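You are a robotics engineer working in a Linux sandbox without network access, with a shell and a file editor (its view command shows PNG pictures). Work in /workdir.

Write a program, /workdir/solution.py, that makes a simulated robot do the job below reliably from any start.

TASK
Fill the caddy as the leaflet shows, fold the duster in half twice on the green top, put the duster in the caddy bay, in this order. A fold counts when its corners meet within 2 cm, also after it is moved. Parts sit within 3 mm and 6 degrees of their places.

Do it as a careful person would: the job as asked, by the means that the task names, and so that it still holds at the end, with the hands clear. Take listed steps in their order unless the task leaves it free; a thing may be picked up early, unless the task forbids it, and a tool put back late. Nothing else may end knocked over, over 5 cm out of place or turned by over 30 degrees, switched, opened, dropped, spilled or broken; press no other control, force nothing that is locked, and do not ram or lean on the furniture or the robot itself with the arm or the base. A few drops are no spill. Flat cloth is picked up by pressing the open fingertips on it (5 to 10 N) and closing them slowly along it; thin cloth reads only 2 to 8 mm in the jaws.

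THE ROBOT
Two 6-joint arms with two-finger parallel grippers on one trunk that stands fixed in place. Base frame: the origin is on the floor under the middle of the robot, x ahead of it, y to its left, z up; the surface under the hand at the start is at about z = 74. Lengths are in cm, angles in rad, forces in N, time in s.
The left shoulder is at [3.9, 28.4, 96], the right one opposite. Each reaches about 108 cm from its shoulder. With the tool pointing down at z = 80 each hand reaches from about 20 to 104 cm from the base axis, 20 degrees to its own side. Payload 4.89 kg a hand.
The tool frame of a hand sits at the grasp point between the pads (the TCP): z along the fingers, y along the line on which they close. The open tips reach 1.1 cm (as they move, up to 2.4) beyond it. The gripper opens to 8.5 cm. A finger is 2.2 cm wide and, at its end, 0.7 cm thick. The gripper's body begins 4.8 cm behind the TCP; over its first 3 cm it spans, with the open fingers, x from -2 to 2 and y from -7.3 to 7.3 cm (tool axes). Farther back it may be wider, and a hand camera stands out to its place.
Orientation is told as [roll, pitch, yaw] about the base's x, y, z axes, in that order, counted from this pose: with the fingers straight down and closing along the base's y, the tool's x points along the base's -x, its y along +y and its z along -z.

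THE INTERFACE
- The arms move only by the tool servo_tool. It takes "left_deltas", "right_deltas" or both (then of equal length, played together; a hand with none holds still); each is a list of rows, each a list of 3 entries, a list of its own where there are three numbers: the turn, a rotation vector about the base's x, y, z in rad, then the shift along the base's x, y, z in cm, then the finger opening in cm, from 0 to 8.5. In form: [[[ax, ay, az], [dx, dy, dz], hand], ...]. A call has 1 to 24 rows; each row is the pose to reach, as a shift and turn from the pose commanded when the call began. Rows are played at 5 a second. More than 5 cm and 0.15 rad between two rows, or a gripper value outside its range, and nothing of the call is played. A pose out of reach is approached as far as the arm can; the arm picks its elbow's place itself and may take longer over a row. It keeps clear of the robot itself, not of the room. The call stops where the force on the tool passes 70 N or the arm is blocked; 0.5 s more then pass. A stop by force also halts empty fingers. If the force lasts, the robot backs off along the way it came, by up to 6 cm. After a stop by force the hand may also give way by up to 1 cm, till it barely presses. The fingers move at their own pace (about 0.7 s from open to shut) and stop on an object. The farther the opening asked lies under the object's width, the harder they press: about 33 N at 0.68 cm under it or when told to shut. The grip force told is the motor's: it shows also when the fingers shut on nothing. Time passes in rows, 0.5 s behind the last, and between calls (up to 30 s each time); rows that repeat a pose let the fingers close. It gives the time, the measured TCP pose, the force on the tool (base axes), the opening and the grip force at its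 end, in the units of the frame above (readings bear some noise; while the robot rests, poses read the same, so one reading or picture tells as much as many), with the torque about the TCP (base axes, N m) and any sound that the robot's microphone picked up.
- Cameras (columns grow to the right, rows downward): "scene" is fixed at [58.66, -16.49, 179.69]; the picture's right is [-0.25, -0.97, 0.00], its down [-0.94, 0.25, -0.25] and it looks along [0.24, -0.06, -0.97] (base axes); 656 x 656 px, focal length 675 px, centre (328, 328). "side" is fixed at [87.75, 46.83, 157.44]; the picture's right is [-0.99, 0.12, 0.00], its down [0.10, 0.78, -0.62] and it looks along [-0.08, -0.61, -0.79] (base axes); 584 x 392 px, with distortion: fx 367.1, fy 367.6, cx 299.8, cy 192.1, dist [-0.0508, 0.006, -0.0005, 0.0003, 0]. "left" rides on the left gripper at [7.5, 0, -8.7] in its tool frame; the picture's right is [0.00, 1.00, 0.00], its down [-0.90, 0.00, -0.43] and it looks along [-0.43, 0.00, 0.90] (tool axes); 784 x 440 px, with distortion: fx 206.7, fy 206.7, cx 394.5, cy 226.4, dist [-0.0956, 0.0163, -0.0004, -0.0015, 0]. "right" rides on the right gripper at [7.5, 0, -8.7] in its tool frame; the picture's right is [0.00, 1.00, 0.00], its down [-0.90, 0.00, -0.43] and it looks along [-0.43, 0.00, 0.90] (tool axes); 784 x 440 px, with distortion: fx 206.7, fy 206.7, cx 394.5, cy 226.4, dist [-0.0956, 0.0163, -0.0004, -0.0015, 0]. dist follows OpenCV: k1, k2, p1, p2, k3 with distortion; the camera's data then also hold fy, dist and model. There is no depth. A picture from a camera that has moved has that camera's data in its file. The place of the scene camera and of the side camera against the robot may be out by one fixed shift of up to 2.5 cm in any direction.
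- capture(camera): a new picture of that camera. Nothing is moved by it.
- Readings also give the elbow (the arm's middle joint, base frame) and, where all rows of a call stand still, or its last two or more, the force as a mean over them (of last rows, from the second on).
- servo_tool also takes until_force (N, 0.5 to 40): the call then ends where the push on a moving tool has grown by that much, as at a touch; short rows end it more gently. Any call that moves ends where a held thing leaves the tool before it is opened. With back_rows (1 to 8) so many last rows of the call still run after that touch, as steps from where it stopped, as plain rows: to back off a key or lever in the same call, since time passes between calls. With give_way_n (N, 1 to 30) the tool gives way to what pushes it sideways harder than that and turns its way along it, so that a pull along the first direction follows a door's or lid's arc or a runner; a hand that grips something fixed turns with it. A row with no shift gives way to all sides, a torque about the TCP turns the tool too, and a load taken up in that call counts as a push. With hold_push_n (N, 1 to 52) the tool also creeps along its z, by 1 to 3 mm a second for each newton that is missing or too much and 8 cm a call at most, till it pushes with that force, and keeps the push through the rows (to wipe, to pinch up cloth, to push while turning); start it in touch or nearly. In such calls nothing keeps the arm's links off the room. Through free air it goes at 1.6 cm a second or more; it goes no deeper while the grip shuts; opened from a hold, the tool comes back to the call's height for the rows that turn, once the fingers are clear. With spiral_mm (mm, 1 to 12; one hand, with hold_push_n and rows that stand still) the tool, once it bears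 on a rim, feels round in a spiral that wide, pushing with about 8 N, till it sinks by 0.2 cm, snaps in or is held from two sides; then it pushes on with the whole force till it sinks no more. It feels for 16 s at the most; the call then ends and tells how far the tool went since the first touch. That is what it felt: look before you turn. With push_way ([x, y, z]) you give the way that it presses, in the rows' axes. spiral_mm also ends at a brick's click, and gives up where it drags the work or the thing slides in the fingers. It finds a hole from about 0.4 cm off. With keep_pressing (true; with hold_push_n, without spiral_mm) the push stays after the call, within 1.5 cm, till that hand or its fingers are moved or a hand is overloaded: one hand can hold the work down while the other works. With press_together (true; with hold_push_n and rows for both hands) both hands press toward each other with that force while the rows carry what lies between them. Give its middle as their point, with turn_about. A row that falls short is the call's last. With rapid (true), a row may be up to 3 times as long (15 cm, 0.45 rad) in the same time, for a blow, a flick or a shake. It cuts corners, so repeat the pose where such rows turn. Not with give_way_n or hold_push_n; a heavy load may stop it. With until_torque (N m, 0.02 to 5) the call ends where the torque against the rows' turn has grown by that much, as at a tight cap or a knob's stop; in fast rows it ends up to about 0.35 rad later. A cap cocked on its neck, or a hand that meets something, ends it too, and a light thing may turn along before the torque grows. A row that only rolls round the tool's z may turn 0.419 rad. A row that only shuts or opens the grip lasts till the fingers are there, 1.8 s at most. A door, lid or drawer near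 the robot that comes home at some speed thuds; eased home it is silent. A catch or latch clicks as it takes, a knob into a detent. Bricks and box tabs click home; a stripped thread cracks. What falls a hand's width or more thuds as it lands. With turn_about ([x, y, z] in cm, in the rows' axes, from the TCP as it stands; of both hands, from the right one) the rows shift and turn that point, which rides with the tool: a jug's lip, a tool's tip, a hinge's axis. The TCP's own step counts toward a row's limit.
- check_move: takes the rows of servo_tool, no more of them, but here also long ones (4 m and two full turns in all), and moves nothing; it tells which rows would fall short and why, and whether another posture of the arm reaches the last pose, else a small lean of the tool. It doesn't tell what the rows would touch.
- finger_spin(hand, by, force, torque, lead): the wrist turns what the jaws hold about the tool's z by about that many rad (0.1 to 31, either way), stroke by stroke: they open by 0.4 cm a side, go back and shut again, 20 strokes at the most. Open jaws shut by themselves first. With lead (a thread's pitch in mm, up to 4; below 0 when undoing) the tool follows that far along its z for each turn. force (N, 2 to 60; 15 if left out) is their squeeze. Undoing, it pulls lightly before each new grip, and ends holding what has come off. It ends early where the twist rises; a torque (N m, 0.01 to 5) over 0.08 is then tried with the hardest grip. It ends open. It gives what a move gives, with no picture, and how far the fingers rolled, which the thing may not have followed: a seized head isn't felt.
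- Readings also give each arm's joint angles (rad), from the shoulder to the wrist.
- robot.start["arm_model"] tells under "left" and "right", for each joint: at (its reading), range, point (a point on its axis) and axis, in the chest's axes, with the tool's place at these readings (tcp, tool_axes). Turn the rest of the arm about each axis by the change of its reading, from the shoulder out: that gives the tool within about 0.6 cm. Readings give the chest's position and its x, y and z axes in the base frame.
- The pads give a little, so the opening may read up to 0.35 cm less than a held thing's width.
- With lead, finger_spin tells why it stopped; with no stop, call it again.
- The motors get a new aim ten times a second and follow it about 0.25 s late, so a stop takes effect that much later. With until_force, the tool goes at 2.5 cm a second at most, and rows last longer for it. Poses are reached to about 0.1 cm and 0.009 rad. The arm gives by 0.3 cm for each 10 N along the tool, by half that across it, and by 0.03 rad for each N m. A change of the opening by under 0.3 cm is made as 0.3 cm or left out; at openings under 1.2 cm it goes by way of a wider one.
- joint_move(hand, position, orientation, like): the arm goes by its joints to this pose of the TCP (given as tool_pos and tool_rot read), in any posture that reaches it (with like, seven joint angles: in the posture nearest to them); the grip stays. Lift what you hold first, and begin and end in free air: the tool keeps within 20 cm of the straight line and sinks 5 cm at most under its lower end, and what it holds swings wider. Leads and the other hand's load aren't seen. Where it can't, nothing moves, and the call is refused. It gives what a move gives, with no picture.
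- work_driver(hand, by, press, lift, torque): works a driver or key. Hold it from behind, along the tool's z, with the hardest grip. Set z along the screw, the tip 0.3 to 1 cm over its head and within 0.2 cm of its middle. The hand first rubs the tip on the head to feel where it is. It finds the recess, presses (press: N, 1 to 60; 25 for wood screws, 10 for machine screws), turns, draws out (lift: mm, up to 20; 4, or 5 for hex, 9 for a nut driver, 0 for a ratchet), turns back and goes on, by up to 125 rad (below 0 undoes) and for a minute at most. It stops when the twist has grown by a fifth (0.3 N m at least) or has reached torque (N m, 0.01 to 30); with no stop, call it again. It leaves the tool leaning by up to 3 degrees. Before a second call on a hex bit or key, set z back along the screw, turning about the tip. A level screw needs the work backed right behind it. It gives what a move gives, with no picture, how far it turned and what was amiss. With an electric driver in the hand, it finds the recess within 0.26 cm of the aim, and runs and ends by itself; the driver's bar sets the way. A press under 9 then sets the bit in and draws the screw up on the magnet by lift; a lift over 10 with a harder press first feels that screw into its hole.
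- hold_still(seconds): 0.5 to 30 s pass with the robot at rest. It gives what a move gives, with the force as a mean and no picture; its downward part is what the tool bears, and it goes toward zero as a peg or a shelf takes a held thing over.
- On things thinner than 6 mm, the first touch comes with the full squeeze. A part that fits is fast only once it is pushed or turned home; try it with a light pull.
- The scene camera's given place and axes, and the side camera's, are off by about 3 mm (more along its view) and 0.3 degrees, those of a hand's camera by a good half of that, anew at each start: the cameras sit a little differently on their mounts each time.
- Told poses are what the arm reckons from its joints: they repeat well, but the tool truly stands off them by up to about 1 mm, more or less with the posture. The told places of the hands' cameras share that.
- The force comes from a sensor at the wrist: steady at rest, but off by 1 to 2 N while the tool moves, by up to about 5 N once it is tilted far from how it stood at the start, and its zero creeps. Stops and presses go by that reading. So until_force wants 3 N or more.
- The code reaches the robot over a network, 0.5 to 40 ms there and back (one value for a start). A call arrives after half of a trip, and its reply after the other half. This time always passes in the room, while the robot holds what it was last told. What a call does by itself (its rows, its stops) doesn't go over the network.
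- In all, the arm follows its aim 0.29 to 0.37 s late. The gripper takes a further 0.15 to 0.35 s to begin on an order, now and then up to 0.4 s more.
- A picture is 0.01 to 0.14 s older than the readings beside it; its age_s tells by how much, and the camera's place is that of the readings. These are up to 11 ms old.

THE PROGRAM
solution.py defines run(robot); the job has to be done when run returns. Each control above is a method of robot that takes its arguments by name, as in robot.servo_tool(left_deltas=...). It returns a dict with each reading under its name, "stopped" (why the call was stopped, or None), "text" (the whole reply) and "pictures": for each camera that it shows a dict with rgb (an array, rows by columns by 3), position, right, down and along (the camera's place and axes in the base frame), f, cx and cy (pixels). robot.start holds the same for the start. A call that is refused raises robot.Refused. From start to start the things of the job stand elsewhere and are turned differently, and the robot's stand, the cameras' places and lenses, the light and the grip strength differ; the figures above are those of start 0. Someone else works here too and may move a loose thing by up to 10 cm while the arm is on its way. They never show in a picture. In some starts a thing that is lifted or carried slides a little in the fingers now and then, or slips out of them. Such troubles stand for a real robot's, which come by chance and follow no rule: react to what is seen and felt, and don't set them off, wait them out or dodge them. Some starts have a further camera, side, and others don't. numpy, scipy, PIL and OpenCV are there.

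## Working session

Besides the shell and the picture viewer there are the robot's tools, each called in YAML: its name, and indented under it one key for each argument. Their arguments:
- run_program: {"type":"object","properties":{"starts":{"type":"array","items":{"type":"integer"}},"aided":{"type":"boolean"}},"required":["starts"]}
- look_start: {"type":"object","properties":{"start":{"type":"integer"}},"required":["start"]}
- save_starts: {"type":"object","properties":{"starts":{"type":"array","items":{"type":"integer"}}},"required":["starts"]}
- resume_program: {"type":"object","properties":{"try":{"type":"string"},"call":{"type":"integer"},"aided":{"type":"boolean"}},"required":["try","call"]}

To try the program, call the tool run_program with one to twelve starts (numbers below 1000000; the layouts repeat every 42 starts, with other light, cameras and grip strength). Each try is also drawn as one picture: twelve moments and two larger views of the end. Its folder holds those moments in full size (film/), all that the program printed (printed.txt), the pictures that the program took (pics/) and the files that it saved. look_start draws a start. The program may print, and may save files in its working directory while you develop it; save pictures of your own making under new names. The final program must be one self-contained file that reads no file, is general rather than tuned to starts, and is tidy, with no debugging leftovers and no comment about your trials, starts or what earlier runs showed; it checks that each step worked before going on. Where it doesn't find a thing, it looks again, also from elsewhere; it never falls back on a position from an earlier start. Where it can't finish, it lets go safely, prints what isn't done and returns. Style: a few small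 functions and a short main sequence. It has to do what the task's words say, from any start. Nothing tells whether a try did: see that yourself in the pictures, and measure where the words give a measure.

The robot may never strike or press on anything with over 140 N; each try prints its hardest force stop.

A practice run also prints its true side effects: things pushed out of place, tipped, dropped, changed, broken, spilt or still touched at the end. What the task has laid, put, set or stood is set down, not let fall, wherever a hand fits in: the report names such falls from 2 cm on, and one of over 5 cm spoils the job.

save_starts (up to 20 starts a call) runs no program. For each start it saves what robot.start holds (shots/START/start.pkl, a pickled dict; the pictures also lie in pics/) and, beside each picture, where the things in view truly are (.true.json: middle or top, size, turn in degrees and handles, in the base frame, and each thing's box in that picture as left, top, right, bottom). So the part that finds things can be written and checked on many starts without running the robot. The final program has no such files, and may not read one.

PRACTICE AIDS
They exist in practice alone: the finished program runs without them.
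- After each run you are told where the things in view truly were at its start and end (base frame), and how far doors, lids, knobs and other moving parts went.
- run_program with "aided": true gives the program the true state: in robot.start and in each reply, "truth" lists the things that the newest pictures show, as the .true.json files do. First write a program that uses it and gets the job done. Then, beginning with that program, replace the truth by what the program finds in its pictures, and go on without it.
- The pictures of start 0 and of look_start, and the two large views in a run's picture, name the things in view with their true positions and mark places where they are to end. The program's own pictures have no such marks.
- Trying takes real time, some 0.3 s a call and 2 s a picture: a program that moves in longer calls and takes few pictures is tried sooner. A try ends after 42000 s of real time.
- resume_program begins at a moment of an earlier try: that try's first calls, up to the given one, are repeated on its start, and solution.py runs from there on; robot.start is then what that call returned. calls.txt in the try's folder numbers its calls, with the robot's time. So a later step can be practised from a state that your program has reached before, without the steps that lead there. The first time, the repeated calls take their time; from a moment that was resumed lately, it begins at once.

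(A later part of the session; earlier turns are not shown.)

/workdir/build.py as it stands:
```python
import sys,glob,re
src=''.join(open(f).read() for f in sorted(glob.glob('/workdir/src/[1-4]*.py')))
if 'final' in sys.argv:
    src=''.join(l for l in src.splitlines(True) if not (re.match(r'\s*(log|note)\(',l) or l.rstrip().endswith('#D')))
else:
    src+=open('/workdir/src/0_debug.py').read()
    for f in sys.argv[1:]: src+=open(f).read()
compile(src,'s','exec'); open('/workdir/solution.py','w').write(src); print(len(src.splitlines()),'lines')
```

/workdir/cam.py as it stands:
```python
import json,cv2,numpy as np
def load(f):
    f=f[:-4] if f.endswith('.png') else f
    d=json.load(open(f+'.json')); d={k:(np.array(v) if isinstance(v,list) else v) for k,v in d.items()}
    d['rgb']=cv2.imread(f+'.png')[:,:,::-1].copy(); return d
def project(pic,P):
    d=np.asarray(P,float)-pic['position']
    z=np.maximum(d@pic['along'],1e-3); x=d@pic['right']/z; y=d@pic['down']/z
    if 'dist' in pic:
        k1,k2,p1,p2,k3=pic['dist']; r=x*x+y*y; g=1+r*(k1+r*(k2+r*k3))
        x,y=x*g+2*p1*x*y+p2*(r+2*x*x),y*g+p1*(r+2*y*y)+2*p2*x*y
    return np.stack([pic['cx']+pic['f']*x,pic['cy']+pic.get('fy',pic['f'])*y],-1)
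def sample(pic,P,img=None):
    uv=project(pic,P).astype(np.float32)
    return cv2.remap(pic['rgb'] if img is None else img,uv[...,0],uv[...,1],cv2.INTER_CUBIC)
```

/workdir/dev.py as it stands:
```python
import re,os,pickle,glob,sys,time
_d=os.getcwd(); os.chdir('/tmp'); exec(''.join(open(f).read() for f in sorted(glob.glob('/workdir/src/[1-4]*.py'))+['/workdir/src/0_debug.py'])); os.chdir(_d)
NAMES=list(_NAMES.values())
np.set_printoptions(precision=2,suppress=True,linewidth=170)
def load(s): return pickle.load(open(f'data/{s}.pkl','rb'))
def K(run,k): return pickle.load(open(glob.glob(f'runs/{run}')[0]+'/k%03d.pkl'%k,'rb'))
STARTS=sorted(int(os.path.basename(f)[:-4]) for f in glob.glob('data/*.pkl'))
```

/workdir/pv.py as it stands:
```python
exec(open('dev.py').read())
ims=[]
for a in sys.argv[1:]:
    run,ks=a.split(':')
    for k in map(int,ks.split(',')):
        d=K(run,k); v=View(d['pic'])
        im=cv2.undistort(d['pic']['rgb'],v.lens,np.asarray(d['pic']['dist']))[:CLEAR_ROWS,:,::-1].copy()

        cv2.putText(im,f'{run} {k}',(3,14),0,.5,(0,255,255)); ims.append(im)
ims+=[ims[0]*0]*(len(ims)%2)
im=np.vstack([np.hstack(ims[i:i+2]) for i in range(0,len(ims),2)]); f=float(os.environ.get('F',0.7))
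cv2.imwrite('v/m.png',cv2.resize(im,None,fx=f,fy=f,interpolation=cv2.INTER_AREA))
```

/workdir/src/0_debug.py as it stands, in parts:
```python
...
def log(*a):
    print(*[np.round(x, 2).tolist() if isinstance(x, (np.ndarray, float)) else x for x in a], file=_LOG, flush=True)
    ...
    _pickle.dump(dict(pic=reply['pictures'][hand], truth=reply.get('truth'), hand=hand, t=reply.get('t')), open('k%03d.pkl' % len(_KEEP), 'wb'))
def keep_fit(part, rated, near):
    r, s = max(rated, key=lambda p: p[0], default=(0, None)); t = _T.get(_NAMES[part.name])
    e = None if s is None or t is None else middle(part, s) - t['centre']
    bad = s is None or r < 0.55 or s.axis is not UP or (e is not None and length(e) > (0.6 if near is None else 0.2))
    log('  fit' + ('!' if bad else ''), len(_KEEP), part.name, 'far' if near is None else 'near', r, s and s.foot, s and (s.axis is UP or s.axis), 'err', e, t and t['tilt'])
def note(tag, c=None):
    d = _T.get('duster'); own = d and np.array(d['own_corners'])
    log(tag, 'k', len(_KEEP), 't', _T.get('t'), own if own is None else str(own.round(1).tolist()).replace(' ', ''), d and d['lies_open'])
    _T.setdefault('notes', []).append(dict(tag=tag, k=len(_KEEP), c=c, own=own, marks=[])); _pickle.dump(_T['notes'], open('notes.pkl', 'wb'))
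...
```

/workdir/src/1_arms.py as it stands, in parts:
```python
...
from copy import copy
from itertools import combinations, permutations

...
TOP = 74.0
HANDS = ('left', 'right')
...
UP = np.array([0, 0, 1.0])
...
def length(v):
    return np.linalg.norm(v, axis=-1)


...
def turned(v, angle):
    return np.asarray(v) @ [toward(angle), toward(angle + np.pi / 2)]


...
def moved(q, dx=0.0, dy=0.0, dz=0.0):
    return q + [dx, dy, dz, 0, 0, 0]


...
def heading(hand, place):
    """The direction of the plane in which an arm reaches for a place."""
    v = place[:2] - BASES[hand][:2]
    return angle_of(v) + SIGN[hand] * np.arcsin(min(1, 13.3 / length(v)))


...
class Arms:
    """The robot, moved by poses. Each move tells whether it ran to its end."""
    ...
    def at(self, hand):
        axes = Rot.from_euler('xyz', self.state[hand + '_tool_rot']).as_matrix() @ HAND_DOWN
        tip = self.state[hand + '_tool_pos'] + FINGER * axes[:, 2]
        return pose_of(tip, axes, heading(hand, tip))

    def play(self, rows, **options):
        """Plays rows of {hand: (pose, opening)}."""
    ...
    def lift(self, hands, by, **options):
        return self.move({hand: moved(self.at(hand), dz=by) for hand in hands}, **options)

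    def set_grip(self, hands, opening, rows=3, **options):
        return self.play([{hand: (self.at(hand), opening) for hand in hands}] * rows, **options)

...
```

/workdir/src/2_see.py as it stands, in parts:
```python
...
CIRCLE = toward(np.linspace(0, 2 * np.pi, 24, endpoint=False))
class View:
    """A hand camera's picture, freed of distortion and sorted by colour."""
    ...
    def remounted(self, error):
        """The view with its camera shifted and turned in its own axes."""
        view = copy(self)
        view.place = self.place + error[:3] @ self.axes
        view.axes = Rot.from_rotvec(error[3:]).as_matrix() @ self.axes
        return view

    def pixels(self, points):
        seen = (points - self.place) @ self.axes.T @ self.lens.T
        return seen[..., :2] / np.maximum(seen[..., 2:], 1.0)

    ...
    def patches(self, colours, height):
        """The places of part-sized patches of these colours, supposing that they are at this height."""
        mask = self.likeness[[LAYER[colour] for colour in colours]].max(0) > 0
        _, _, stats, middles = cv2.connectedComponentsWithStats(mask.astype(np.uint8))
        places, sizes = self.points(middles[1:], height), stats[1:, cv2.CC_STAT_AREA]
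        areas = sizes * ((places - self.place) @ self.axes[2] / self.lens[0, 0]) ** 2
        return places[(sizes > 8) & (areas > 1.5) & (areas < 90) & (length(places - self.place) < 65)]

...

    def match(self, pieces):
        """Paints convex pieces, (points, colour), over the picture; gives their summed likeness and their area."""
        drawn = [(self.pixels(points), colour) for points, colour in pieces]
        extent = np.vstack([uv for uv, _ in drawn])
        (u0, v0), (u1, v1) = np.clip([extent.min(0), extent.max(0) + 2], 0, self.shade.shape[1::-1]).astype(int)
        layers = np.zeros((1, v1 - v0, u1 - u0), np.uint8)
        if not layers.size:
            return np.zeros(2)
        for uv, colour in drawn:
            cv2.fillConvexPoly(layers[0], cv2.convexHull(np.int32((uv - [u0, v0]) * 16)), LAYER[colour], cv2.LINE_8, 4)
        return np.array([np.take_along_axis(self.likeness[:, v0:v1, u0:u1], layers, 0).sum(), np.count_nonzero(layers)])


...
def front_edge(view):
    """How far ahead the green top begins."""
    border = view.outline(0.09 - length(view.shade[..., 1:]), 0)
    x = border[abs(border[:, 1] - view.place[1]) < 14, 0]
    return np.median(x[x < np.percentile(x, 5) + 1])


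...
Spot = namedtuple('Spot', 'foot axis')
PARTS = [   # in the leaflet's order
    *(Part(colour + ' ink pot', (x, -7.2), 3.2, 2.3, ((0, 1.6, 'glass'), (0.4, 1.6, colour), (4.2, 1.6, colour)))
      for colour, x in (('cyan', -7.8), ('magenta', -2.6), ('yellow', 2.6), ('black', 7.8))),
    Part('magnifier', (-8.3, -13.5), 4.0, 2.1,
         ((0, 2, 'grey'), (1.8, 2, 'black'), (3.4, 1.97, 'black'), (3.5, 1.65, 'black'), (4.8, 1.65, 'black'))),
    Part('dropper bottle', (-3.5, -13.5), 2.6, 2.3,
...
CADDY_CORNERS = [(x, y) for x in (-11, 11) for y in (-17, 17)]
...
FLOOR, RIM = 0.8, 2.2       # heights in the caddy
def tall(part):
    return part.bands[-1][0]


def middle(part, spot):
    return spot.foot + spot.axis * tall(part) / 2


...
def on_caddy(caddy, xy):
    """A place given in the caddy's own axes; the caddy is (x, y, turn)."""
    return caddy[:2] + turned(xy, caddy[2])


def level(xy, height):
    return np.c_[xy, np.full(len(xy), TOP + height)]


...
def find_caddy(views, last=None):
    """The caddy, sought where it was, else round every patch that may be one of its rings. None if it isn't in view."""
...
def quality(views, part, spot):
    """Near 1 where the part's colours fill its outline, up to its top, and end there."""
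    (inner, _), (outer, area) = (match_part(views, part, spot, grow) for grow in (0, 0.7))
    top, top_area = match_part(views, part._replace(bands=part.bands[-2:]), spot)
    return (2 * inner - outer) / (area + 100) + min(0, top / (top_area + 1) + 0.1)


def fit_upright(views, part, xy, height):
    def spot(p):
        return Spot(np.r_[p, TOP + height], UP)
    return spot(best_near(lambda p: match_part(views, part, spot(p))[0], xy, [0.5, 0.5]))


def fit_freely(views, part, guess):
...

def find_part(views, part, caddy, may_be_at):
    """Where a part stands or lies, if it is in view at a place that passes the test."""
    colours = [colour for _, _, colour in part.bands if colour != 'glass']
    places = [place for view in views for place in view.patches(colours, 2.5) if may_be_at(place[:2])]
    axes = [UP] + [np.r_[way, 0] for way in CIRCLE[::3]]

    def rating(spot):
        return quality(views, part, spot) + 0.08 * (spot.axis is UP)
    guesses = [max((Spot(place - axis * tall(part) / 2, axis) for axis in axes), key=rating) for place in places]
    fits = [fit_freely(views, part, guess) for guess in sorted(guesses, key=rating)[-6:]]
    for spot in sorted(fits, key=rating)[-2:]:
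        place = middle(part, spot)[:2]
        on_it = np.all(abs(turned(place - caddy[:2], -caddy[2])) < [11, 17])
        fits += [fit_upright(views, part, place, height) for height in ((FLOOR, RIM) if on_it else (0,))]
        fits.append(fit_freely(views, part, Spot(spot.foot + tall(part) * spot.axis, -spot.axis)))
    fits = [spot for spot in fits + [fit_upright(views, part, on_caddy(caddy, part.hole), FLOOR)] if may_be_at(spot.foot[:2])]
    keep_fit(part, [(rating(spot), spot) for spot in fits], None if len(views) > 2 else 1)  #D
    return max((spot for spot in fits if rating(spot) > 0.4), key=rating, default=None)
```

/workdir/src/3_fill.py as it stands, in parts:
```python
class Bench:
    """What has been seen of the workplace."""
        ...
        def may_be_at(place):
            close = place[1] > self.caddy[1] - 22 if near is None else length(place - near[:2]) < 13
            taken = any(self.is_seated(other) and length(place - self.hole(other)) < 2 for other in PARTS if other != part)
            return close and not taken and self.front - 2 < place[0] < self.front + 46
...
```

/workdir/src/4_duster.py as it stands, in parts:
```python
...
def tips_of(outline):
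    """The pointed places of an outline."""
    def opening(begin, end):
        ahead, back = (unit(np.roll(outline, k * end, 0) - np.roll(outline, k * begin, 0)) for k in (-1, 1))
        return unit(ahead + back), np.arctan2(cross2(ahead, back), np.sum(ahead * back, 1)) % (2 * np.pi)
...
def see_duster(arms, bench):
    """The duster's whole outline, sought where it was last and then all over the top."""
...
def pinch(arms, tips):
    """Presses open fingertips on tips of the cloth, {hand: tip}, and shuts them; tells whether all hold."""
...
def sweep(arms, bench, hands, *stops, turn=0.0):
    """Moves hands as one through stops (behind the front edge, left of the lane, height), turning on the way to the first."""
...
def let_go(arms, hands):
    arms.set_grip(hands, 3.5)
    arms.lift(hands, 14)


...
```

```bash
cd /workdir && grep -v '  fit ' runs/031_start18/log.txt | cut -c1-150 | head -24; echo; grep -v '  fit ' runs/031_start6/log.txt | cut -c1-130 | grep -v 'pairs\|^round' | head -70; python sv.py runs/031_start6
```

```text
bearings 61.46 61.01 [91.03, -37.63, 3.23] [0.02, 0.1, -0.26, -0.08, -0.14, 0.15]
  fit! 9 dabber far 0.58 [71.35, -10.78, 73.66] [0.05, -0.11, 0.99] err [0.27, -0.06, -0.36] 0
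  fit! 14 cyan ink pot near 0.86 [97.88, -29.79, 74.8] True err [-0.22, -0.09, -0.0] 0
  fit! 24 yellow ink pot near 0.75 [87.28, -30.69, 74.89] [0.13, 0.02, 0.99] err [-0.16, -0.14, 0.07] 0
   spiral [-0.39, 0.1, 0.06]
  fit! 27 yellow ink pot near 0.73 [87.27, -30.75, 74.86] [0.16, 0.06, 0.99] err [-0.3, -0.13, 0.03] 0
   spiral [-0.49, 0.16, -0.01]
  fit! 30 yellow ink pot near 0.74 [87.37, -30.62, 74.95] [0.13, -0.0, 0.99] err [-0.25, -0.12, 0.13] 0
   spiral [-0.38, 0.14, 0.17]
  fit! 33 yellow ink pot near 0.74 [87.31, -30.7, 74.97] [0.18, 0.06, 0.98] err [-0.31, -0.08, 0.13] 0
   spiral [-0.48, 0.2, 0.12]
  fit! 36 yellow ink pot near 0.73 [87.44, -30.6, 74.88] [0.18, 0.05, 0.98] err [-0.28, -0.1, 0.04] 0
   spiral [-0.48, 0.14, 0.07]
  fit! 39 yellow ink pot near 0.74 [87.44, -30.54, 75.0] [0.18, 0.06, 0.98] err [-0.28, -0.12, 0.16] 0
   spiral [-0.47, 0.24, 0.22]
  fit! 42 yellow ink pot near 0.74 [87.55, -30.45, 75.0] [0.18, 0.08, 0.98] err [-0.27, -0.08, 0.16] 0
   spiral [-0.48, 0.24, 0.21]
  fit! 45 yellow ink pot near 0.74 [87.73, -30.21, 75.03] [0.17, 0.03, 0.99] err [-0.32, -0.05, 0.19] 0
   spiral [-0.43, 0.28, 0.23]
  fit! 48 yellow ink pot near 0.74 [87.86, -29.92, 74.97] [0.15, 0.02, 0.99] err [-0.23, -0.08, 0.14] 0
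   spiral [-0.34, 0.33, 0.1]
  fit! 51 yellow ink pot near 0.75 [87.97, -29.75, 75.06] [0.17, 0.04, 0.98] err [-0.27, -0.16, 0.23] 0
   spiral [0.05, 0.03, 1.64]
  fit! 54 yellow ink pot near 0.69 [89.2, -29.45, 75.87] [-0.64, -0.04, 0.77] err [-0.04, -0.03, -0.02] 44

bearings 51.1 51.06 [72.31, -32.55, 3.1] [-0.06, -0.04, 0.28, -0.0, -0.05, -0.08]
  fit! 9 dabber far 0.48 [69.63, 13.38, 74.0] True err [0.33, -0.32, 0.0] 0
  fit! 9 stamp far 0.83 [85.75, 11.73, 71.03] [-0.09, -0.04, 1.0] err [1.04, 0.42, -2.98] 0
  fit! 19 magenta ink pot near 0.83 [74.85, -25.36, 74.72] [0.13, -0.03, 0.99] err [-0.18, 0.08, -0.1] 0
  fit! 24 yellow ink pot near 0.75 [69.62, -25.2, 74.85] [0.14, -0.04, 0.99] err [-0.19, 0.03, 0.03] 0
   grip 2.52
   spiral [-0.2, -0.03, 0.03]
  fit! 33 black ink pot near 0.74 [64.59, -25.09, 74.8] True err [-0.21, 0.11, -0.0] 0
   spiral [-0.26, 0.1, -0.12]
   spiral [-0.03, -0.06, 0.02]
  fit! 60 cyan ink pot near 0.71 [80.01, -25.58, 74.8] True err [-0.49, 0.02, -0.0] 0
  fit! 60 magenta ink pot near 0.8 [74.93, -25.66, 74.77] [0.09, 0.05, 0.99] err [-0.18, -0.05, -0.05] 0
  fit! 60 black ink pot near 0.55 [64.09, -25.18, 74.58] [0.19, 0.02, 0.98] err [-0.31, 0.06, -0.25] 0
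  fit! 60 magnifier near 0.56 [83.21, -19.52, 74.8] True err [2.01, -0.02, 0.0] 0
  fit! 66 cyan ink pot near 0.73 [80.01, -25.62, 74.8] True err [-0.49, -0.02, -0.0] 0
  fit! 66 magenta ink pot near 0.79 [75.01, -25.62, 74.75] [0.08, 0.03, 1.0] err [-0.12, -0.05, -0.05] 0
  fit! 66 black ink pot near 0.55 [64.1, -25.24, 74.66] [0.19, 0.02, 0.98] err [-0.3, 0.01, -0.18] 0
  fit! 66 magnifier near 0.76 [82.72, -20.18, 74.8] True err [1.52, -0.68, 0.0] 0
  fit! 68 black ink pot near 0.73 [64.57, -25.19, 74.8] True err [-0.23, 0.01, -0.0] 0
  fit! 72 cyan ink pot near 0.73 [80.0, -25.66, 74.8] True err [-0.5, -0.06, -0.0] 0
  fit! 72 black ink pot near 0.54 [64.16, -25.21, 74.63] [0.17, 0.02, 0.99] err [-0.29, 0.04, -0.2] 0
  fit! 72 magnifier near 0.64 [82.72, -19.68, 74.8] True err [1.52, -0.18, 0.0] 0
FILLED 389.1
   pinch [65.83, 48.2, 74.25, 0.98, 0.31]
   pinch [73.03, 30.99, 74.15, 1.08, 0.29] [56.72, 22.2, 74.33, -0.78, 0.72]
   laid [0.19, 0.67]
   pinch [65.67, 18.94, 74.17, -1.63, 0.24]
   pinch [68.04, 15.45, 74.3, 0.49, 0.31]
   pinch [70.3, 20.14, 74.33, -0.61, 0.65]
   pinch [61.09, 26.57, 74.24, -0.97, 0.0]
   pinch [62.77, 27.87, 74.22, -0.97, 0.65]
   slide [72.51, 34.07] 2.93
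   slide [57.94, 13.94] 0.53
   slide [58.07, 13.74] 0.52
   slide [57.96, 13.74] 0.51
   slide [58.04, 13.84] 0.51
   pinch [67.53, 21.98, 74.31, 0.45, 0.77] [56.11, 2.44, 74.3, 1.91, 0.79]
   laid [0.72, 0.31]
   pinch [83.05, 21.6, 74.91, 0.06, 0.53]
   pinch [66.44, 18.66, 74.46, -0.4, 0.24]
   pinch [71.84, 22.5, 74.47, -0.06, 0.67]
   pinch [64.73, 23.48, 74.46, -0.55, 0.17]
   pinch [70.89, 35.54, 74.38, 1.45, 0.19] [69.17, 17.11, 74.2, 0.16, 0.19]
   laid [0.19, 0.17]
   pinch [66.96, 7.96, 74.33, 0.91, 0.31]
(306, 1494, 3)
```

View /workdir/v/m.png

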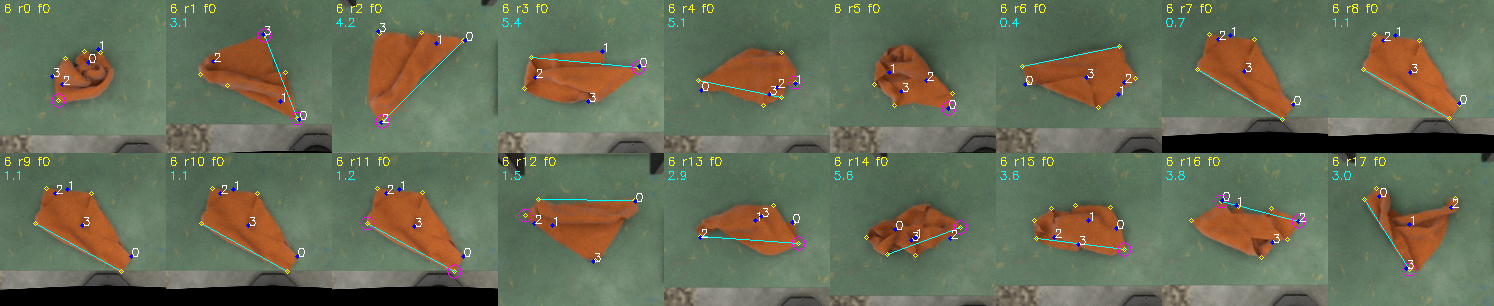

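```bash
cd /workdir && grep '^round' runs/031_start6/log.txt | sed -n '1,7p;13,18p' | cut -c1-150; grep -n -i 'stop\|leav\|slip' runs/031_start6/calls.txt | grep -v 'force\|touch' | cut -c1-200 | head -5; sed -n '262,275p' runs/031_start6/calls.txt | cut -c1-130; F=0.8 python pv.py 031_start6:8 031_start18:8
```

```text
round 0 folds 0 k 77 t None [[72.8,42.4,74.1],[76.6,39.2,76.4],[66.3,50.0,74.1],[68.5,53.0,74.1]] 0.23
round 1 folds 0 k 78 t None [[52.5,17.8,75.2],[58.0,23.5,74.4],[69.9,43.7,74.1],[78.0,28.8,74.1]] 0.44
round 2 folds 0 k 79 t None [[84.6,-5.8,74.1],[83.6,2.9,74.4],[60.1,19.4,74.1],[87.2,20.4,74.1]] 0.5
round 3 folds 0 k 80 t None [[70.7,10.4,74.1],[75.3,21.5,74.4],[67.6,41.4,74.5],[60.2,25.5,74.7]] 0.43
round 4 folds 0 k 81 t None [[64.6,44.1,74.1],[66.8,16.0,74.1],[65.4,21.4,75.1],[63.5,23.8,75.1]] 0.37
round 5 folds 0 k 82 t None [[56.6,23.9,74.9],[67.2,41.4,76.5],[65.0,30.5,74.4],[61.6,37.8,74.9]] 0.34
round 6 folds 0 k 83 t None [[64.1,47.8,74.1],[61.2,20.1,74.3],[64.8,18.3,74.1],[66.2,29.7,76.2]] 0.44
round 12 folds 0 k 89 t None [[86.8,-6.1,74.1],[79.7,18.9,74.6],[80.3,24.2,74.3],[68.8,6.5,76.0]] 0.43
round 13 folds 0 k 90 t None [[70.6,15.4,75.0],[71.0,26.5,74.7],[65.9,43.2,74.1],[72.4,24.7,74.1]] 0.33
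round 14 folds 0 k 91 t None [[70.8,36.7,75.7],[68.4,30.6,74.8],[68.1,20.0,74.1],[67.5,31.8,78.0]] 0.31
round 15 folds 0 k 92 t None [[68.3,21.2,74.1],[70.6,29.7,74.1],[65.5,39.9,75.3],[63.3,32.6,74.1]] 0.35
round 16 folds 0 k 93 t None [[76.3,34.9,74.1],[74.8,30.7,74.1],[70.0,11.9,74.1],[63.9,19.7,74.9]] 0.35
round 17 folds 0 k 94 t None [[84.7,20.1,74.1],[76.2,11.3,74.1],[81.4,-1.4,74.2],[62.9,12.0,75.7]] 0.36
262 456.1 s servo_tool
263 460.4 s servo_tool
264 460.4 s capture
265 464.2 s servo_tool
266 467.8 s servo_tool
267 468.9 s servo_tool
268 471.4 s servo_tool
269 473.6 s servo_tool
270 479.1 s servo_tool
271 481.4 s servo_tool
272 483.3 s servo_tool
273 484.8 s servo_tool
274 487.3 s servo_tool
275 487.3 s capture
```

View /workdir/v/m.png

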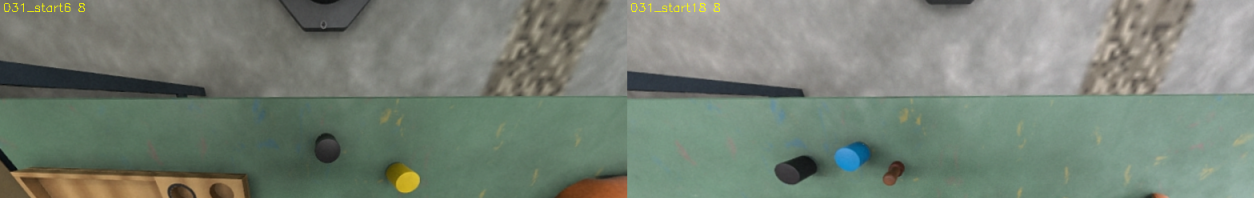

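```bash
cd /workdir && cat > t4.py <<'E'
exec(open('dev.py').read())
for run,k in (('031_start6',8),('031_start6',2),('031_start18',8),('031_start18',2),('031_start6',80)):
    d=K(run,k); v=View(d['pic']); f=52 if run[-1]=='6' else 62
    xs=np.arange(f-2,f+1,0.2); uv=v.pixels(level(np.c_[xs,0*xs+v.place[1]-(8 if k==2 else 0)],0)).astype(np.float32)
    sh=cv2.remap(v.shade.astype(np.float32),uv[None,:,0].copy(),uv[None,:,1].copy(),cv2.INTER_LINEAR)[0]
    print(run,k,v.place,round(front_edge(v),2)); print('  L',sh[:,0]); print('  c',length(sh[:,1:]))
print([t for t in d['truth'] if t['name']=='green top'])
E
python t4.py
```

```text
031_start6 8 [51.53 -3.87 98.98] 50.97
  L [ 0.16  0.17  0.18  0.19  0.15 -0.13 -0.06 -0.01 -0.03 -0.03 -0.02 -0.04 -0.04 -0.05 -0.05]
  c [0.22 0.22 0.22 0.21 0.19 0.05 0.01 0.01 0.01 0.02 0.01 0.01 0.02 0.02 0.03]
031_start6 2 [ 73.91 -15.46 113.05] 51.1
  L [0.16 0.16 0.15 0.14 0.12 0.1  0.11 0.11 0.11 0.12 0.12 0.13 0.13 0.13 0.13]
  c [0.25 0.25 0.25 0.24 0.2  0.12 0.05 0.01 0.01 0.02 0.01 0.01 0.01 0.01 0.01]
031_start18 8 [61.93 -3.87 99.02] 61.06
  L [ 0.14  0.12  0.1   0.1   0.11 -0.01 -0.08  0.06  0.04  0.02  0.   -0.01 -0.04 -0.06 -0.07]
  c [0.23 0.22 0.22 0.22 0.2  0.12 0.05 0.05 0.03 0.03 0.01 0.   0.   0.02 0.02]
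031_start18 2 [ 73.91 -15.52 113.08] 61.46
  L [0.13 0.13 0.13 0.13 0.13 0.13 0.08 0.   0.07 0.11 0.11 0.1  0.09 0.09 0.1 ]
  c [0.22 0.23 0.23 0.24 0.24 0.22 0.18 0.11 0.06 0.04 0.03 0.02 0.02 0.02 0.03]
031_start6 80 [ 63.57  20.78 117.08] 51.17
  L [0.16 0.17 0.17 0.17 0.17 0.12 0.08 0.08 0.09 0.1  0.11 0.12 0.12 0.1  0.1 ]
  c [0.23 0.23 0.23 0.24 0.22 0.16 0.07 0.02 0.02 0.03 0.03 0.03 0.02 0.02 0.02]
[{'name': 'green top', 'top': [87.0, 10.0, 74.0], 'size': [122.0, 70.0], 'yaw': -90.0}]
```

```bash
cd /workdir && grep capture runs/031_start6/calls.txt | sed -n '77,84p'; cat > x1.py <<'E'

def peek(arms, tag, cam='scene'):
    r = arms.robot.capture(camera=cam); d = [t for t in r.get('truth', []) if t['name'] == 'duster']
    log(tag, arms.state['t'], *[np.r_[arms.at(h)[:3], arms.opening(h)] for h in HANDS if arms.grip[h] < 1], d and str(np.round(d[0]['own_corners']).astype(int).tolist()).replace(' ', ''))
def resume(robot, front, caddy, duster):
    arms, bench = Arms(robot), Bench()
    bench.front, bench.caddy, bench.duster = front, np.array(caddy), np.array(duster)
    bench.lane = max(2, on_caddy(bench.caddy, CADDY_CORNERS)[:, 1].max() + 24)
    return arms, bench
E
cat > x2.py <<'E'
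def run(robot):
    arms, bench = resume(robot, 51.0, [72.4, -32.6, 3.107], [68., 25])
    for k in range(3):
        outline = see_duster(arms, bench); note('r', outline)
        tip = min(tips_of(outline), key=lambda t: t.place[1]); hand = 'left'
        pinch(arms, {hand: tip}); arms.lift([hand], 22, step=3)
        turn = heading(hand, np.array([bench.front + 17, bench.lane])) - arms.at(hand)[3]
        sweep(arms, bench, [hand], (17, -14, 45), turn=turn); peek(arms, 'top')
        arms.set_grip([hand], 0, 10); peek(arms, 'dwell')
        for stop in ((17, -6, 35), (17, 6, 24), (17, 20, 10), (17, 32, 2)):
            sweep(arms, bench, [hand], stop); peek(arms, 'go')
        let_go(arms, [hand]); bench.duster = np.array([68., 22])
    note('r', see_duster(arms, bench))
E
python build.py x1.py x2.py
```

```text
240 395.6 s capture
251 423.1 s capture
264 460.4 s capture
275 487.3 s capture
286 513.4 s capture
297 539.3 s capture
312 573.9 s capture
320 591.9 s capture
1078 lines
```

resume_program:
  try: "031_start6"
  call: 275
  aided: true

```text
start 6: the program ran to its end; ended at 593 s after 69 calls; force stops 0; side effects: none; picture: runs/032_start6/film.png
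truly, at the start (base frame, cm): caddy middle [72.4, -32.6, 75.1], turned 178.0 degrees; cyan ink pot middle [84.9, 3.5, 76.1], turned -32.0 degrees; magenta ink pot middle [75.4, -8.6, 76.1], turned 79.0 degrees; yellow ink pot middle [61.7, 8.7, 76.1], turned -135.0 degrees; black ink pot middle [57.2, -2.5, 76.1], turned 173.0 degrees; stand magnifier middle [70.8, 2.4, 76.4], turned -96.0 degrees; dropper bottle middle [92.8, -16.3, 77.5], turned -34.0 degrees; small dabber middle [69.3, 13.7, 76.6], turned -75.0 degrees; round proof stamp middle [84.5, 11.2, 76.5], turned -95.0 degrees; marking crayon middle [88.4, -3.8, 76.3], turned -116.0 degrees; duster middle [69.0, 43.5, 75.9], its own corners [[72.8, 42.4, 74.1], [76.6, 39.2, 76.4], [66.3, 50.0, 74.1], [68.5, 53.0, 74.1]], 23% lying open; green top top [87.0, 10.0, 74.0], turned -90.0 degrees; caddy bay top [72.1, -38.7, 74.8], turned 178.0 degrees
truly, at the end (base frame, cm): caddy middle [72.4, -32.6, 75.1], turned 178.0 degrees; cyan ink pot middle [80.5, -25.6, 76.9], turned -52.0 degrees; magenta ink pot middle [75.3, -25.5, 76.9], turned 66.0 degrees; yellow ink pot middle [70.1, -25.3, 76.9], turned -164.0 degrees; black ink pot middle [64.8, -25.2, 76.9], turned 151.0 degrees; stand magnifier middle [81.2, -19.5, 77.2], turned -114.0 degrees; dropper bottle middle [76.3, -19.2, 78.3], turned -35.0 degrees; small dabber middle [72.5, -19.0, 77.4], turned -94.0 degrees; round proof stamp middle [64.5, -18.8, 77.3], turned -112.0 degrees; marking crayon middle [68.9, -18.9, 77.1], turned -124.0 degrees; duster middle [69.2, 28.8, 75.3], its own corners [[72.4, 23.1, 76.7], [68.0, 16.4, 74.3], [61.5, 23.7, 74.1], [69.5, 36.4, 76.6]], 41% lying open; green top top [87.0, 10.0, 74.0], turned -90.0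 degrees; caddy bay top [72.1, -38.7, 74.8], turned 178.0 degrees
```

```bash
cd /workdir && d=$(ls -d runs/* | tail -1); cut -c1-140 $d/log.txt; RES=0.22 python sv.py $d
```

```text
r k 1 t None [[70.7,10.4,74.1],[75.3,21.5,74.4],[67.6,41.4,74.5],[60.2,25.5,74.7]] 0.43
   pinch [68.05, 15.49, 74.28, 0.49, 0.0]
   pinch [67.09, 17.33, 74.3, 0.49, 0.6]
top 513.0 [67.98, -5.31, 119.03, 0.53] [[69,-6,118],[65,-6,97],[68,-1,94],[70,-7,97]]
dwell 515.7 [67.99, -5.28, 119.05, 0.53] [[69,-6,118],[65,-5,97],[70,1,94],[69,-7,97]]
go 517.2 [68.0, 2.74, 108.99, 0.53] [[69,2,108],[64,3,87],[71,9,83],[68,2,87]]
go 519.6 [68.01, 14.84, 97.95, 0.53] [[69,14,97],[64,14,76],[71,16,75],[68,14,76]]
go 522.0 [67.97, 28.75, 84.03, 0.53] [[69,28,83],[63,12,74],[70,16,74],[68,14,74]]
go 524.3 [68.11, 40.79, 76.04, 0.53] [[69,40,75],[60,23,74],[70,23,75],[65,22,74]]
r k 2 t None [[67.0,42.5,78.2],[59.8,21.8,74.4],[69.8,23.1,74.6],[65.5,22.1,74.1]] 0.37
   pinch [72.76, 21.57, 74.68, 0.13, 1.03]
top 544.4 [67.97, -5.27, 118.97, 1.03] [[66,-10,90],[67,-9,109],[71,-7,108],[71,-7,89]]
dwell 547.1 [67.97, -5.28, 119.01, 1.03] [[66,-9,90],[66,-10,109],[72,-7,108],[70,-5,88]]
go 548.8 [68.02, 2.82, 109.03, 1.01] [[65,-1,80],[65,-1,99],[72,1,97],[70,3,78]]
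go 551.1 [67.97, 14.78, 97.97, 1.01] [[65,9,74],[65,11,88],[70,14,86],[73,12,74]]
go 553.4 [68.02, 28.74, 84.03, 1.01] [[64,12,74],[60,26,76],[68,21,76],[73,12,74]]
go 555.8 [67.99, 40.8, 76.01, 1.01] [[63,19,74],[61,33,75],[67,28,76],[71,18,74]]
r k 3 t None [[63.2,19.0,74.1],[60.6,32.6,74.2],[66.9,27.8,75.7],[71.4,17.6,74.1]] 0.29
   pinch [68.96, 20.99, 74.21, -0.09, 0.24]
top 576.7 [67.99, -5.2, 118.9, 0.24] [[73,-6,96],[70,-4,86],[61,2,102],[70,-8,116]]
dwell 579.4 [67.96, -5.21, 118.97, 0.24] [[73,-5,96],[70,-2,87],[62,2,102],[70,-8,116]]
go 580.9 [67.97, 2.76, 108.96, 0.24] [[73,3,86],[73,7,77],[56,7,92],[69,-1,106]]
go 583.2 [68.0, 14.78, 98.02, 0.24] [[71,14,77],[72,7,74],[57,16,80],[70,11,96]]
go 585.5 [68.06, 28.75, 84.06, 0.24] [[71,16,77],[70,8,74],[60,18,74],[69,25,83]]
go 587.9 [67.99, 40.83, 76.01, 0.24] [[72,23,77],[68,16,74],[62,24,74],[70,37,77]]
r k 4 t None [[72.4,23.1,76.7],[68.0,16.4,74.3],[61.5,23.7,74.1],[69.5,36.4,76.6]] 0.41
(209, 908, 3)
```

```bash
cd /workdir && cat > x2.py <<'E'
def shake(arms, hands, d, n=3):
    q = {h: arms.at(h) for h in hands}
    return arms.play([{h: (moved(q[h], *(np.array(d) * k)), 0) for h in hands} for k in [1, 1, 0, 0] * n + [0, 0, 0]], rapid=True)
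def run(robot):
    arms, bench = resume(robot, 51.0, [72.4, -32.6, 3.107], [68., 25])
    for k in range(3):
        outline = see_duster(arms, bench); note('r', outline)
        tip = min(tips_of(outline), key=lambda t: t.place[1]); hand = 'left'
        pinch(arms, {hand: tip}); arms.lift([hand], 22, step=3)
        turn = heading(hand, np.array([bench.front + 17, bench.lane])) - arms.at(hand)[3]
        sweep(arms, bench, [hand], (17, -10, 43), turn=turn); peek(arms, 'top')
        for d in ((0, 0, 14), (0, 14, 0), (14, 0, 0)):
            shake(arms, [hand], d); peek(arms, 'shake')
        sweep(arms, bench, [hand], (17, -6, 37), (17, 6, 26), (17, 20, 12), (17, 34, 2))
        let_go(arms, [hand]); bench.duster = np.array([68., 22])
    note('r', see_duster(arms, bench))
E
python build.py x1.py x2.py
```

```text
1081 lines
```

resume_program:
  try: "031_start6"
  call: 275
  aided: true

```text
start 6: the program ran to its end; ended at 594 s after 56 calls; force stops 0; side effects: none; picture: runs/033_start6/film.png
truly, at the start (base frame, cm): caddy middle [72.4, -32.6, 75.1], turned 178.0 degrees; cyan ink pot middle [84.9, 3.5, 76.1], turned -32.0 degrees; magenta ink pot middle [75.4, -8.6, 76.1], turned 79.0 degrees; yellow ink pot middle [61.7, 8.7, 76.1], turned -135.0 degrees; black ink pot middle [57.2, -2.5, 76.1], turned 173.0 degrees; stand magnifier middle [70.8, 2.4, 76.4], turned -96.0 degrees; dropper bottle middle [92.8, -16.3, 77.5], turned -34.0 degrees; small dabber middle [69.3, 13.7, 76.6], turned -75.0 degrees; round proof stamp middle [84.5, 11.2, 76.5], turned -95.0 degrees; marking crayon middle [88.4, -3.8, 76.3], turned -116.0 degrees; duster middle [69.0, 43.5, 75.9], its own corners [[72.8, 42.4, 74.1], [76.6,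 39.2, 76.4], [66.3, 50.0, 74.1], [68.5, 53.0, 74.1]], 23% lying open; green top top [87.0, 10.0, 74.0], turned -90.0 degrees; caddy bay top [72.1, -38.7, 74.8], turned 178.0 degrees
truly, at the end (base frame, cm): caddy middle [72.4, -32.6, 75.1], turned 178.0 degrees; cyan ink pot middle [80.5, -25.6, 76.9], turned -52.0 degrees; magenta ink pot middle [75.3, -25.5, 76.9], turned 66.0 degrees; yellow ink pot middle [70.1, -25.3, 76.9], turned -164.0 degrees; black ink pot middle [64.8, -25.2, 76.9], turned 151.0 degrees; stand magnifier middle [81.2, -19.5, 77.2], turned -114.0 degrees; dropper bottle middle [76.3, -19.2, 78.3], turned -35.0 degrees; small dabber middle [72.5, -19.0, 77.4], turned -94.0 degrees; round proof stamp middle [64.5, -18.8, 77.3], turned -112.0 degrees; marking crayon middle [68.9, -18.9, 77.1], turned -124.0 degrees; duster middle [67.5, 24.2, 74.7], its own corners [[73.1, 43.2, 74.1], [76.0, 14.0, 74.1], [68.5, 17.3, 74.1], [75.1, 19.8, 75.5]], 43% lying open; green top top [87.0, 10.0, 74.0], turned -90.0 degrees; caddy bay top [72.1, -38.7, 74.8], turned 178.0 degrees
```

```bash
cd /workdir && d=$(ls -d runs/* | tail -1); cut -c1-140 $d/log.txt; RES=0.22 python sv.py $d
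```

```text
r k 1 t None [[70.7,10.4,74.1],[75.3,21.5,74.4],[67.6,41.4,74.5],[60.2,25.5,74.7]] 0.43
   pinch [67.96, 15.56, 74.3, 0.51, 0.19]
top 502.7 [68.05, -1.26, 116.97, 0.17] [[66,-2,115],[68,-8,90],[65,3,88],[63,-5,94]]
   SHORT [68.05, -1.26, 116.97, -0.3, 0.02, -0.01, 67.96, -1.13, 120.91, -0.3, 0.02, -0.01]
shake 504.2 [67.96, -1.13, 120.91, 0.17] [[65,-2,119],[70,-6,94],[64,5,93],[64,-6,98]]
shake 511.5 [67.95, -1.13, 120.91, 0.19] [[65,-2,120],[71,-7,94],[62,0,92],[64,-5,98]]
shake 512.5 [68.16, -1.16, 120.87, 0.19] [[66,-2,119],[72,-6,94],[62,0,92],[65,-4,97]]
r k 2 t None [[64.2,43.1,74.1],[75.9,17.3,76.4],[64.0,19.0,77.6],[67.5,19.7,75.9]] 0.33
   pinch [65.17, 18.79, 74.31, -0.71, 0.36]
top 538.2 [67.99, -1.2, 117.01, 0.36] [[72,-1,88],[65,-3,95],[68,-1,120],[68,1,97]]
   SHORT [67.99, -1.2, 117.01, -0.3, 0.02, -0.01, 67.94, -1.2, 120.9, -0.3, 0.02, -0.01]
shake 539.7 [67.94, -1.2, 120.9, 0.36] [[72,-1,92],[65,-4,99],[68,-1,124],[68,1,101]]
shake 547.0 [67.95, -1.18, 120.86, 0.36] [[70,-2,92],[64,-4,99],[68,-1,124],[68,0,101]]
shake 547.9 [68.19, -1.13, 120.82, 0.36] [[71,-1,91],[64,-4,99],[68,-1,124],[68,0,101]]
r k 3 t None [[79.5,20.7,74.7],[67.2,25.8,74.9],[60.5,44.1,77.5],[69.3,27.0,74.5]] 0.32
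   pinch [77.27, 25.36, 74.25, 0.53, 0.12]
top 573.5 [68.02, -1.22, 116.99, 0.12] [[68,-4,117],[75,-6,88],[71,8,81],[74,-6,94]]
   SHORT [68.02, -1.22, 116.99, -0.3, 0.02, -0.0, 67.97, -1.1, 120.76, -0.3, 0.02, -0.01]
shake 575.3 [67.97, -1.1, 120.76, 0.12] [[70,-5,120],[77,-3,92],[64,6,85],[75,-3,98]]
shake 582.6 [67.97, -1.09, 120.64, 0.12] [[69,-5,120],[76,-6,92],[67,5,84],[75,-6,98]]
shake 583.5 [68.14, -1.08, 120.67, 0.12] [[71,-5,121],[77,-4,92],[68,6,85],[75,-6,98]]
r k 4 t None [[73.1,43.2,74.1],[76.0,14.0,74.1],[68.5,17.3,74.1],[75.1,19.8,75.5]] 0.43
(209, 908, 3)
```

View /workdir/v/m.png

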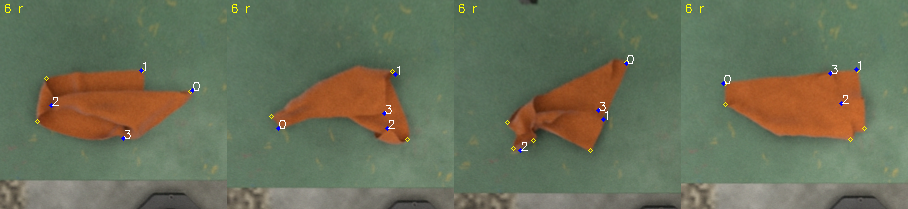

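```bash
cd /workdir && python - <<'E'
s=open('src/2_see.py').read()
s=s.replace('''    def match(self, pieces):''','''    def ignore(self, ring):
        """Makes the pixels between two rows of points count for no colour and against none."""
        mask = np.zeros(self.shade.shape[:2], np.uint8)
        cv2.fillPoly(mask, np.int32(self.pixels(ring) * 16), 1, cv2.LINE_8, 4)
        self.likeness[:, mask > 0] = 0

    def match(self, pieces):''')
a=s.index("def find_part")
s=s[:a]+'''def find_part(views, part, caddy, may_be_at):
    """Where a part stands or lies, if it is in view at a place that passes the test."""
    for view, pot in product(views, PARTS[:4]):
        view.ignore(np.array([level(on_caddy(caddy, pot.hole + radius * CIRCLE), RIM) for radius in (1.65, 2.3)]))
    colours = [colour for _, _, colour in part.bands if colour != 'glass']
    places = [place for view in views for place in view.patches(colours, 2.5) if may_be_at(place[:2])]
    axes = [UP] + [np.r_[way, 0] for way in CIRCLE[::3]]
    seated = Spot(np.r_[on_caddy(caddy, part.hole), TOP + FLOOR], UP)

    def rating(spot):
        return quality(views, part, spot) + 0.08 * (spot.axis is UP) + 0.1 * (spot is seated)
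    guesses = [max((Spot(place - axis * tall(part) / 2, axis) for axis in axes), key=rating) for place in places]
    fits = [fit_freely(views, part, guess) for guess in sorted(guesses, key=rating)[-6:]]
    for spot in sorted(fits, key=rating)[-2:]:
        place = middle(part, spot)[:2]
        on_it = np.all(abs(turned(place - caddy[:2], -caddy[2])) < [11, 17])
        fits.append(fit_upright(views, part, place, RIM if on_it else 0))
        fits.append(fit_freely(views, part, Spot(spot.foot + tall(part) * spot.axis, -spot.axis)))
    fits = [spot for spot in fits + [seated] if may_be_at(spot.foot[:2])]
    keep_fit(part, [(rating(spot), spot) for spot in fits], None if len(views) > 2 else 1)  #D
    return max((spot for spot in fits if rating(spot) > 0.4), key=rating, default=None)
'''
open('src/2_see.py','w').write(s)
s=open('src/1_arms.py').read()
s=s.replace("import combinations, permutations","import permutations, product")
open('src/1_arms.py','w').write(s)
s=open('src/0_debug.py').read()
s=s.replace("def keep_fit(part, rated, near):\n","def keep_fit(part, rated, near):\n    _T['rated'] = rated\n")
open('src/0_debug.py','w').write(s)
E
cat > t5.py <<'E'
exec(open('dev.py').read())
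from collections import defaultdict
R=defaultdict(list)
for r in sys.argv[1:]:
    F=sorted(glob.glob(r+'/k*.pkl')); L=open(r+'/log.txt').read()
    m=np.array(eval('['+re.search(r'bearings.*\[(.*)\]',L).group(1)+']'))/[1,1,1,57,57,57]
    for k,name in sorted(set((int(a),b) for a,b in re.findall(r'fit!? (\d+) ([a-z ]+) near',L))):
        D=[pickle.load(open(F[i],'rb')) for i in (k-2,k-1)]; T={t['name']:t for d in D for t in d['truth']}
        n=[p.name for p in PARTS].index(name); part=PARTS[n]
        if 'caddy' not in T or NAMES[n] not in T: continue
        c=T['caddy']; c=np.r_[c['centre'][:2],np.radians(c['yaw'])]; t=T[NAMES[n]]; h=on_caddy(c,part.hole)
        if length(t['centre'][:2]-h)>5: continue
        V=[View(d['pic']).remounted(m*(d['hand']=='right')) for d in D]; c2=find_caddy(V,c); c2=c if c2 is None else c2
        find_part(V,part,c2,lambda p:length(p-h)<13); rated=_T['rated']; o=max(rated[:-1],key=lambda p:p[0],default=(0,None))
        ok=t['tilt']<4 and length(t['centre'][:2]-h)<0.4
        R[name,ok].append(f"{rated[-1][0]:.2f}/{o[0]:.2f}"+('' if ok else f"(t{t['tilt']})")+('!' if (rated[-1][0]>max(o[0],0.4))!=ok else ''))
for k in R: print(k[0],k[1],' '.join(R[k][:14]))
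E
python t5.py runs/031_start6 runs/031_start18 runs/030_start18
```

```text
cyan ink pot True 0.75/0.61 0.57/0.52 0.57/0.53 0.58/0.56 0.82/0.68 0.82/0.68
magenta ink pot True 0.81/0.65 0.77/0.61 0.76/0.61 0.76/0.61 0.80/0.65 0.78/0.64
yellow ink pot True 0.76/0.60 0.73/0.56 0.72/0.56 0.72/0.56 0.76/0.61 0.73/0.58 0.75/0.60 0.74/0.59 0.73/0.59 0.73/0.59 0.73/0.58 0.72/0.58 0.75/0.59 0.74/0.59
black ink pot True 0.65/0.55 0.58/0.48 0.66/0.55 0.58/0.48 0.64/0.54 0.58/0.48 0.65/0.54 0.66/0.55
magnifier True 0.69/0.51 0.52/0.75! 0.69/0.48 0.51/0.90! 0.72/0.50 0.53/0.78! 0.71/0.50 0.77/0.57
dropper bottle True 1.16/0.93 1.14/0.91 1.16/0.93 1.14/0.91 1.12/0.91
dabber True 0.95/0.73 0.92/0.73 0.92/0.71 0.93/0.72 0.95/0.72 0.40/0.64! 0.70/0.70 0.95/0.72 0.90/0.67 0.94/0.72 0.37/0.53! 0.55/0.69!
crayon True 1.01/0.78 1.00/0.78 1.00/0.78 0.99/0.77
stamp True 1.05/0.84 1.04/0.83 1.04/0.82 1.05/0.83
yellow ink pot False 0.52/0.57(t44)
```

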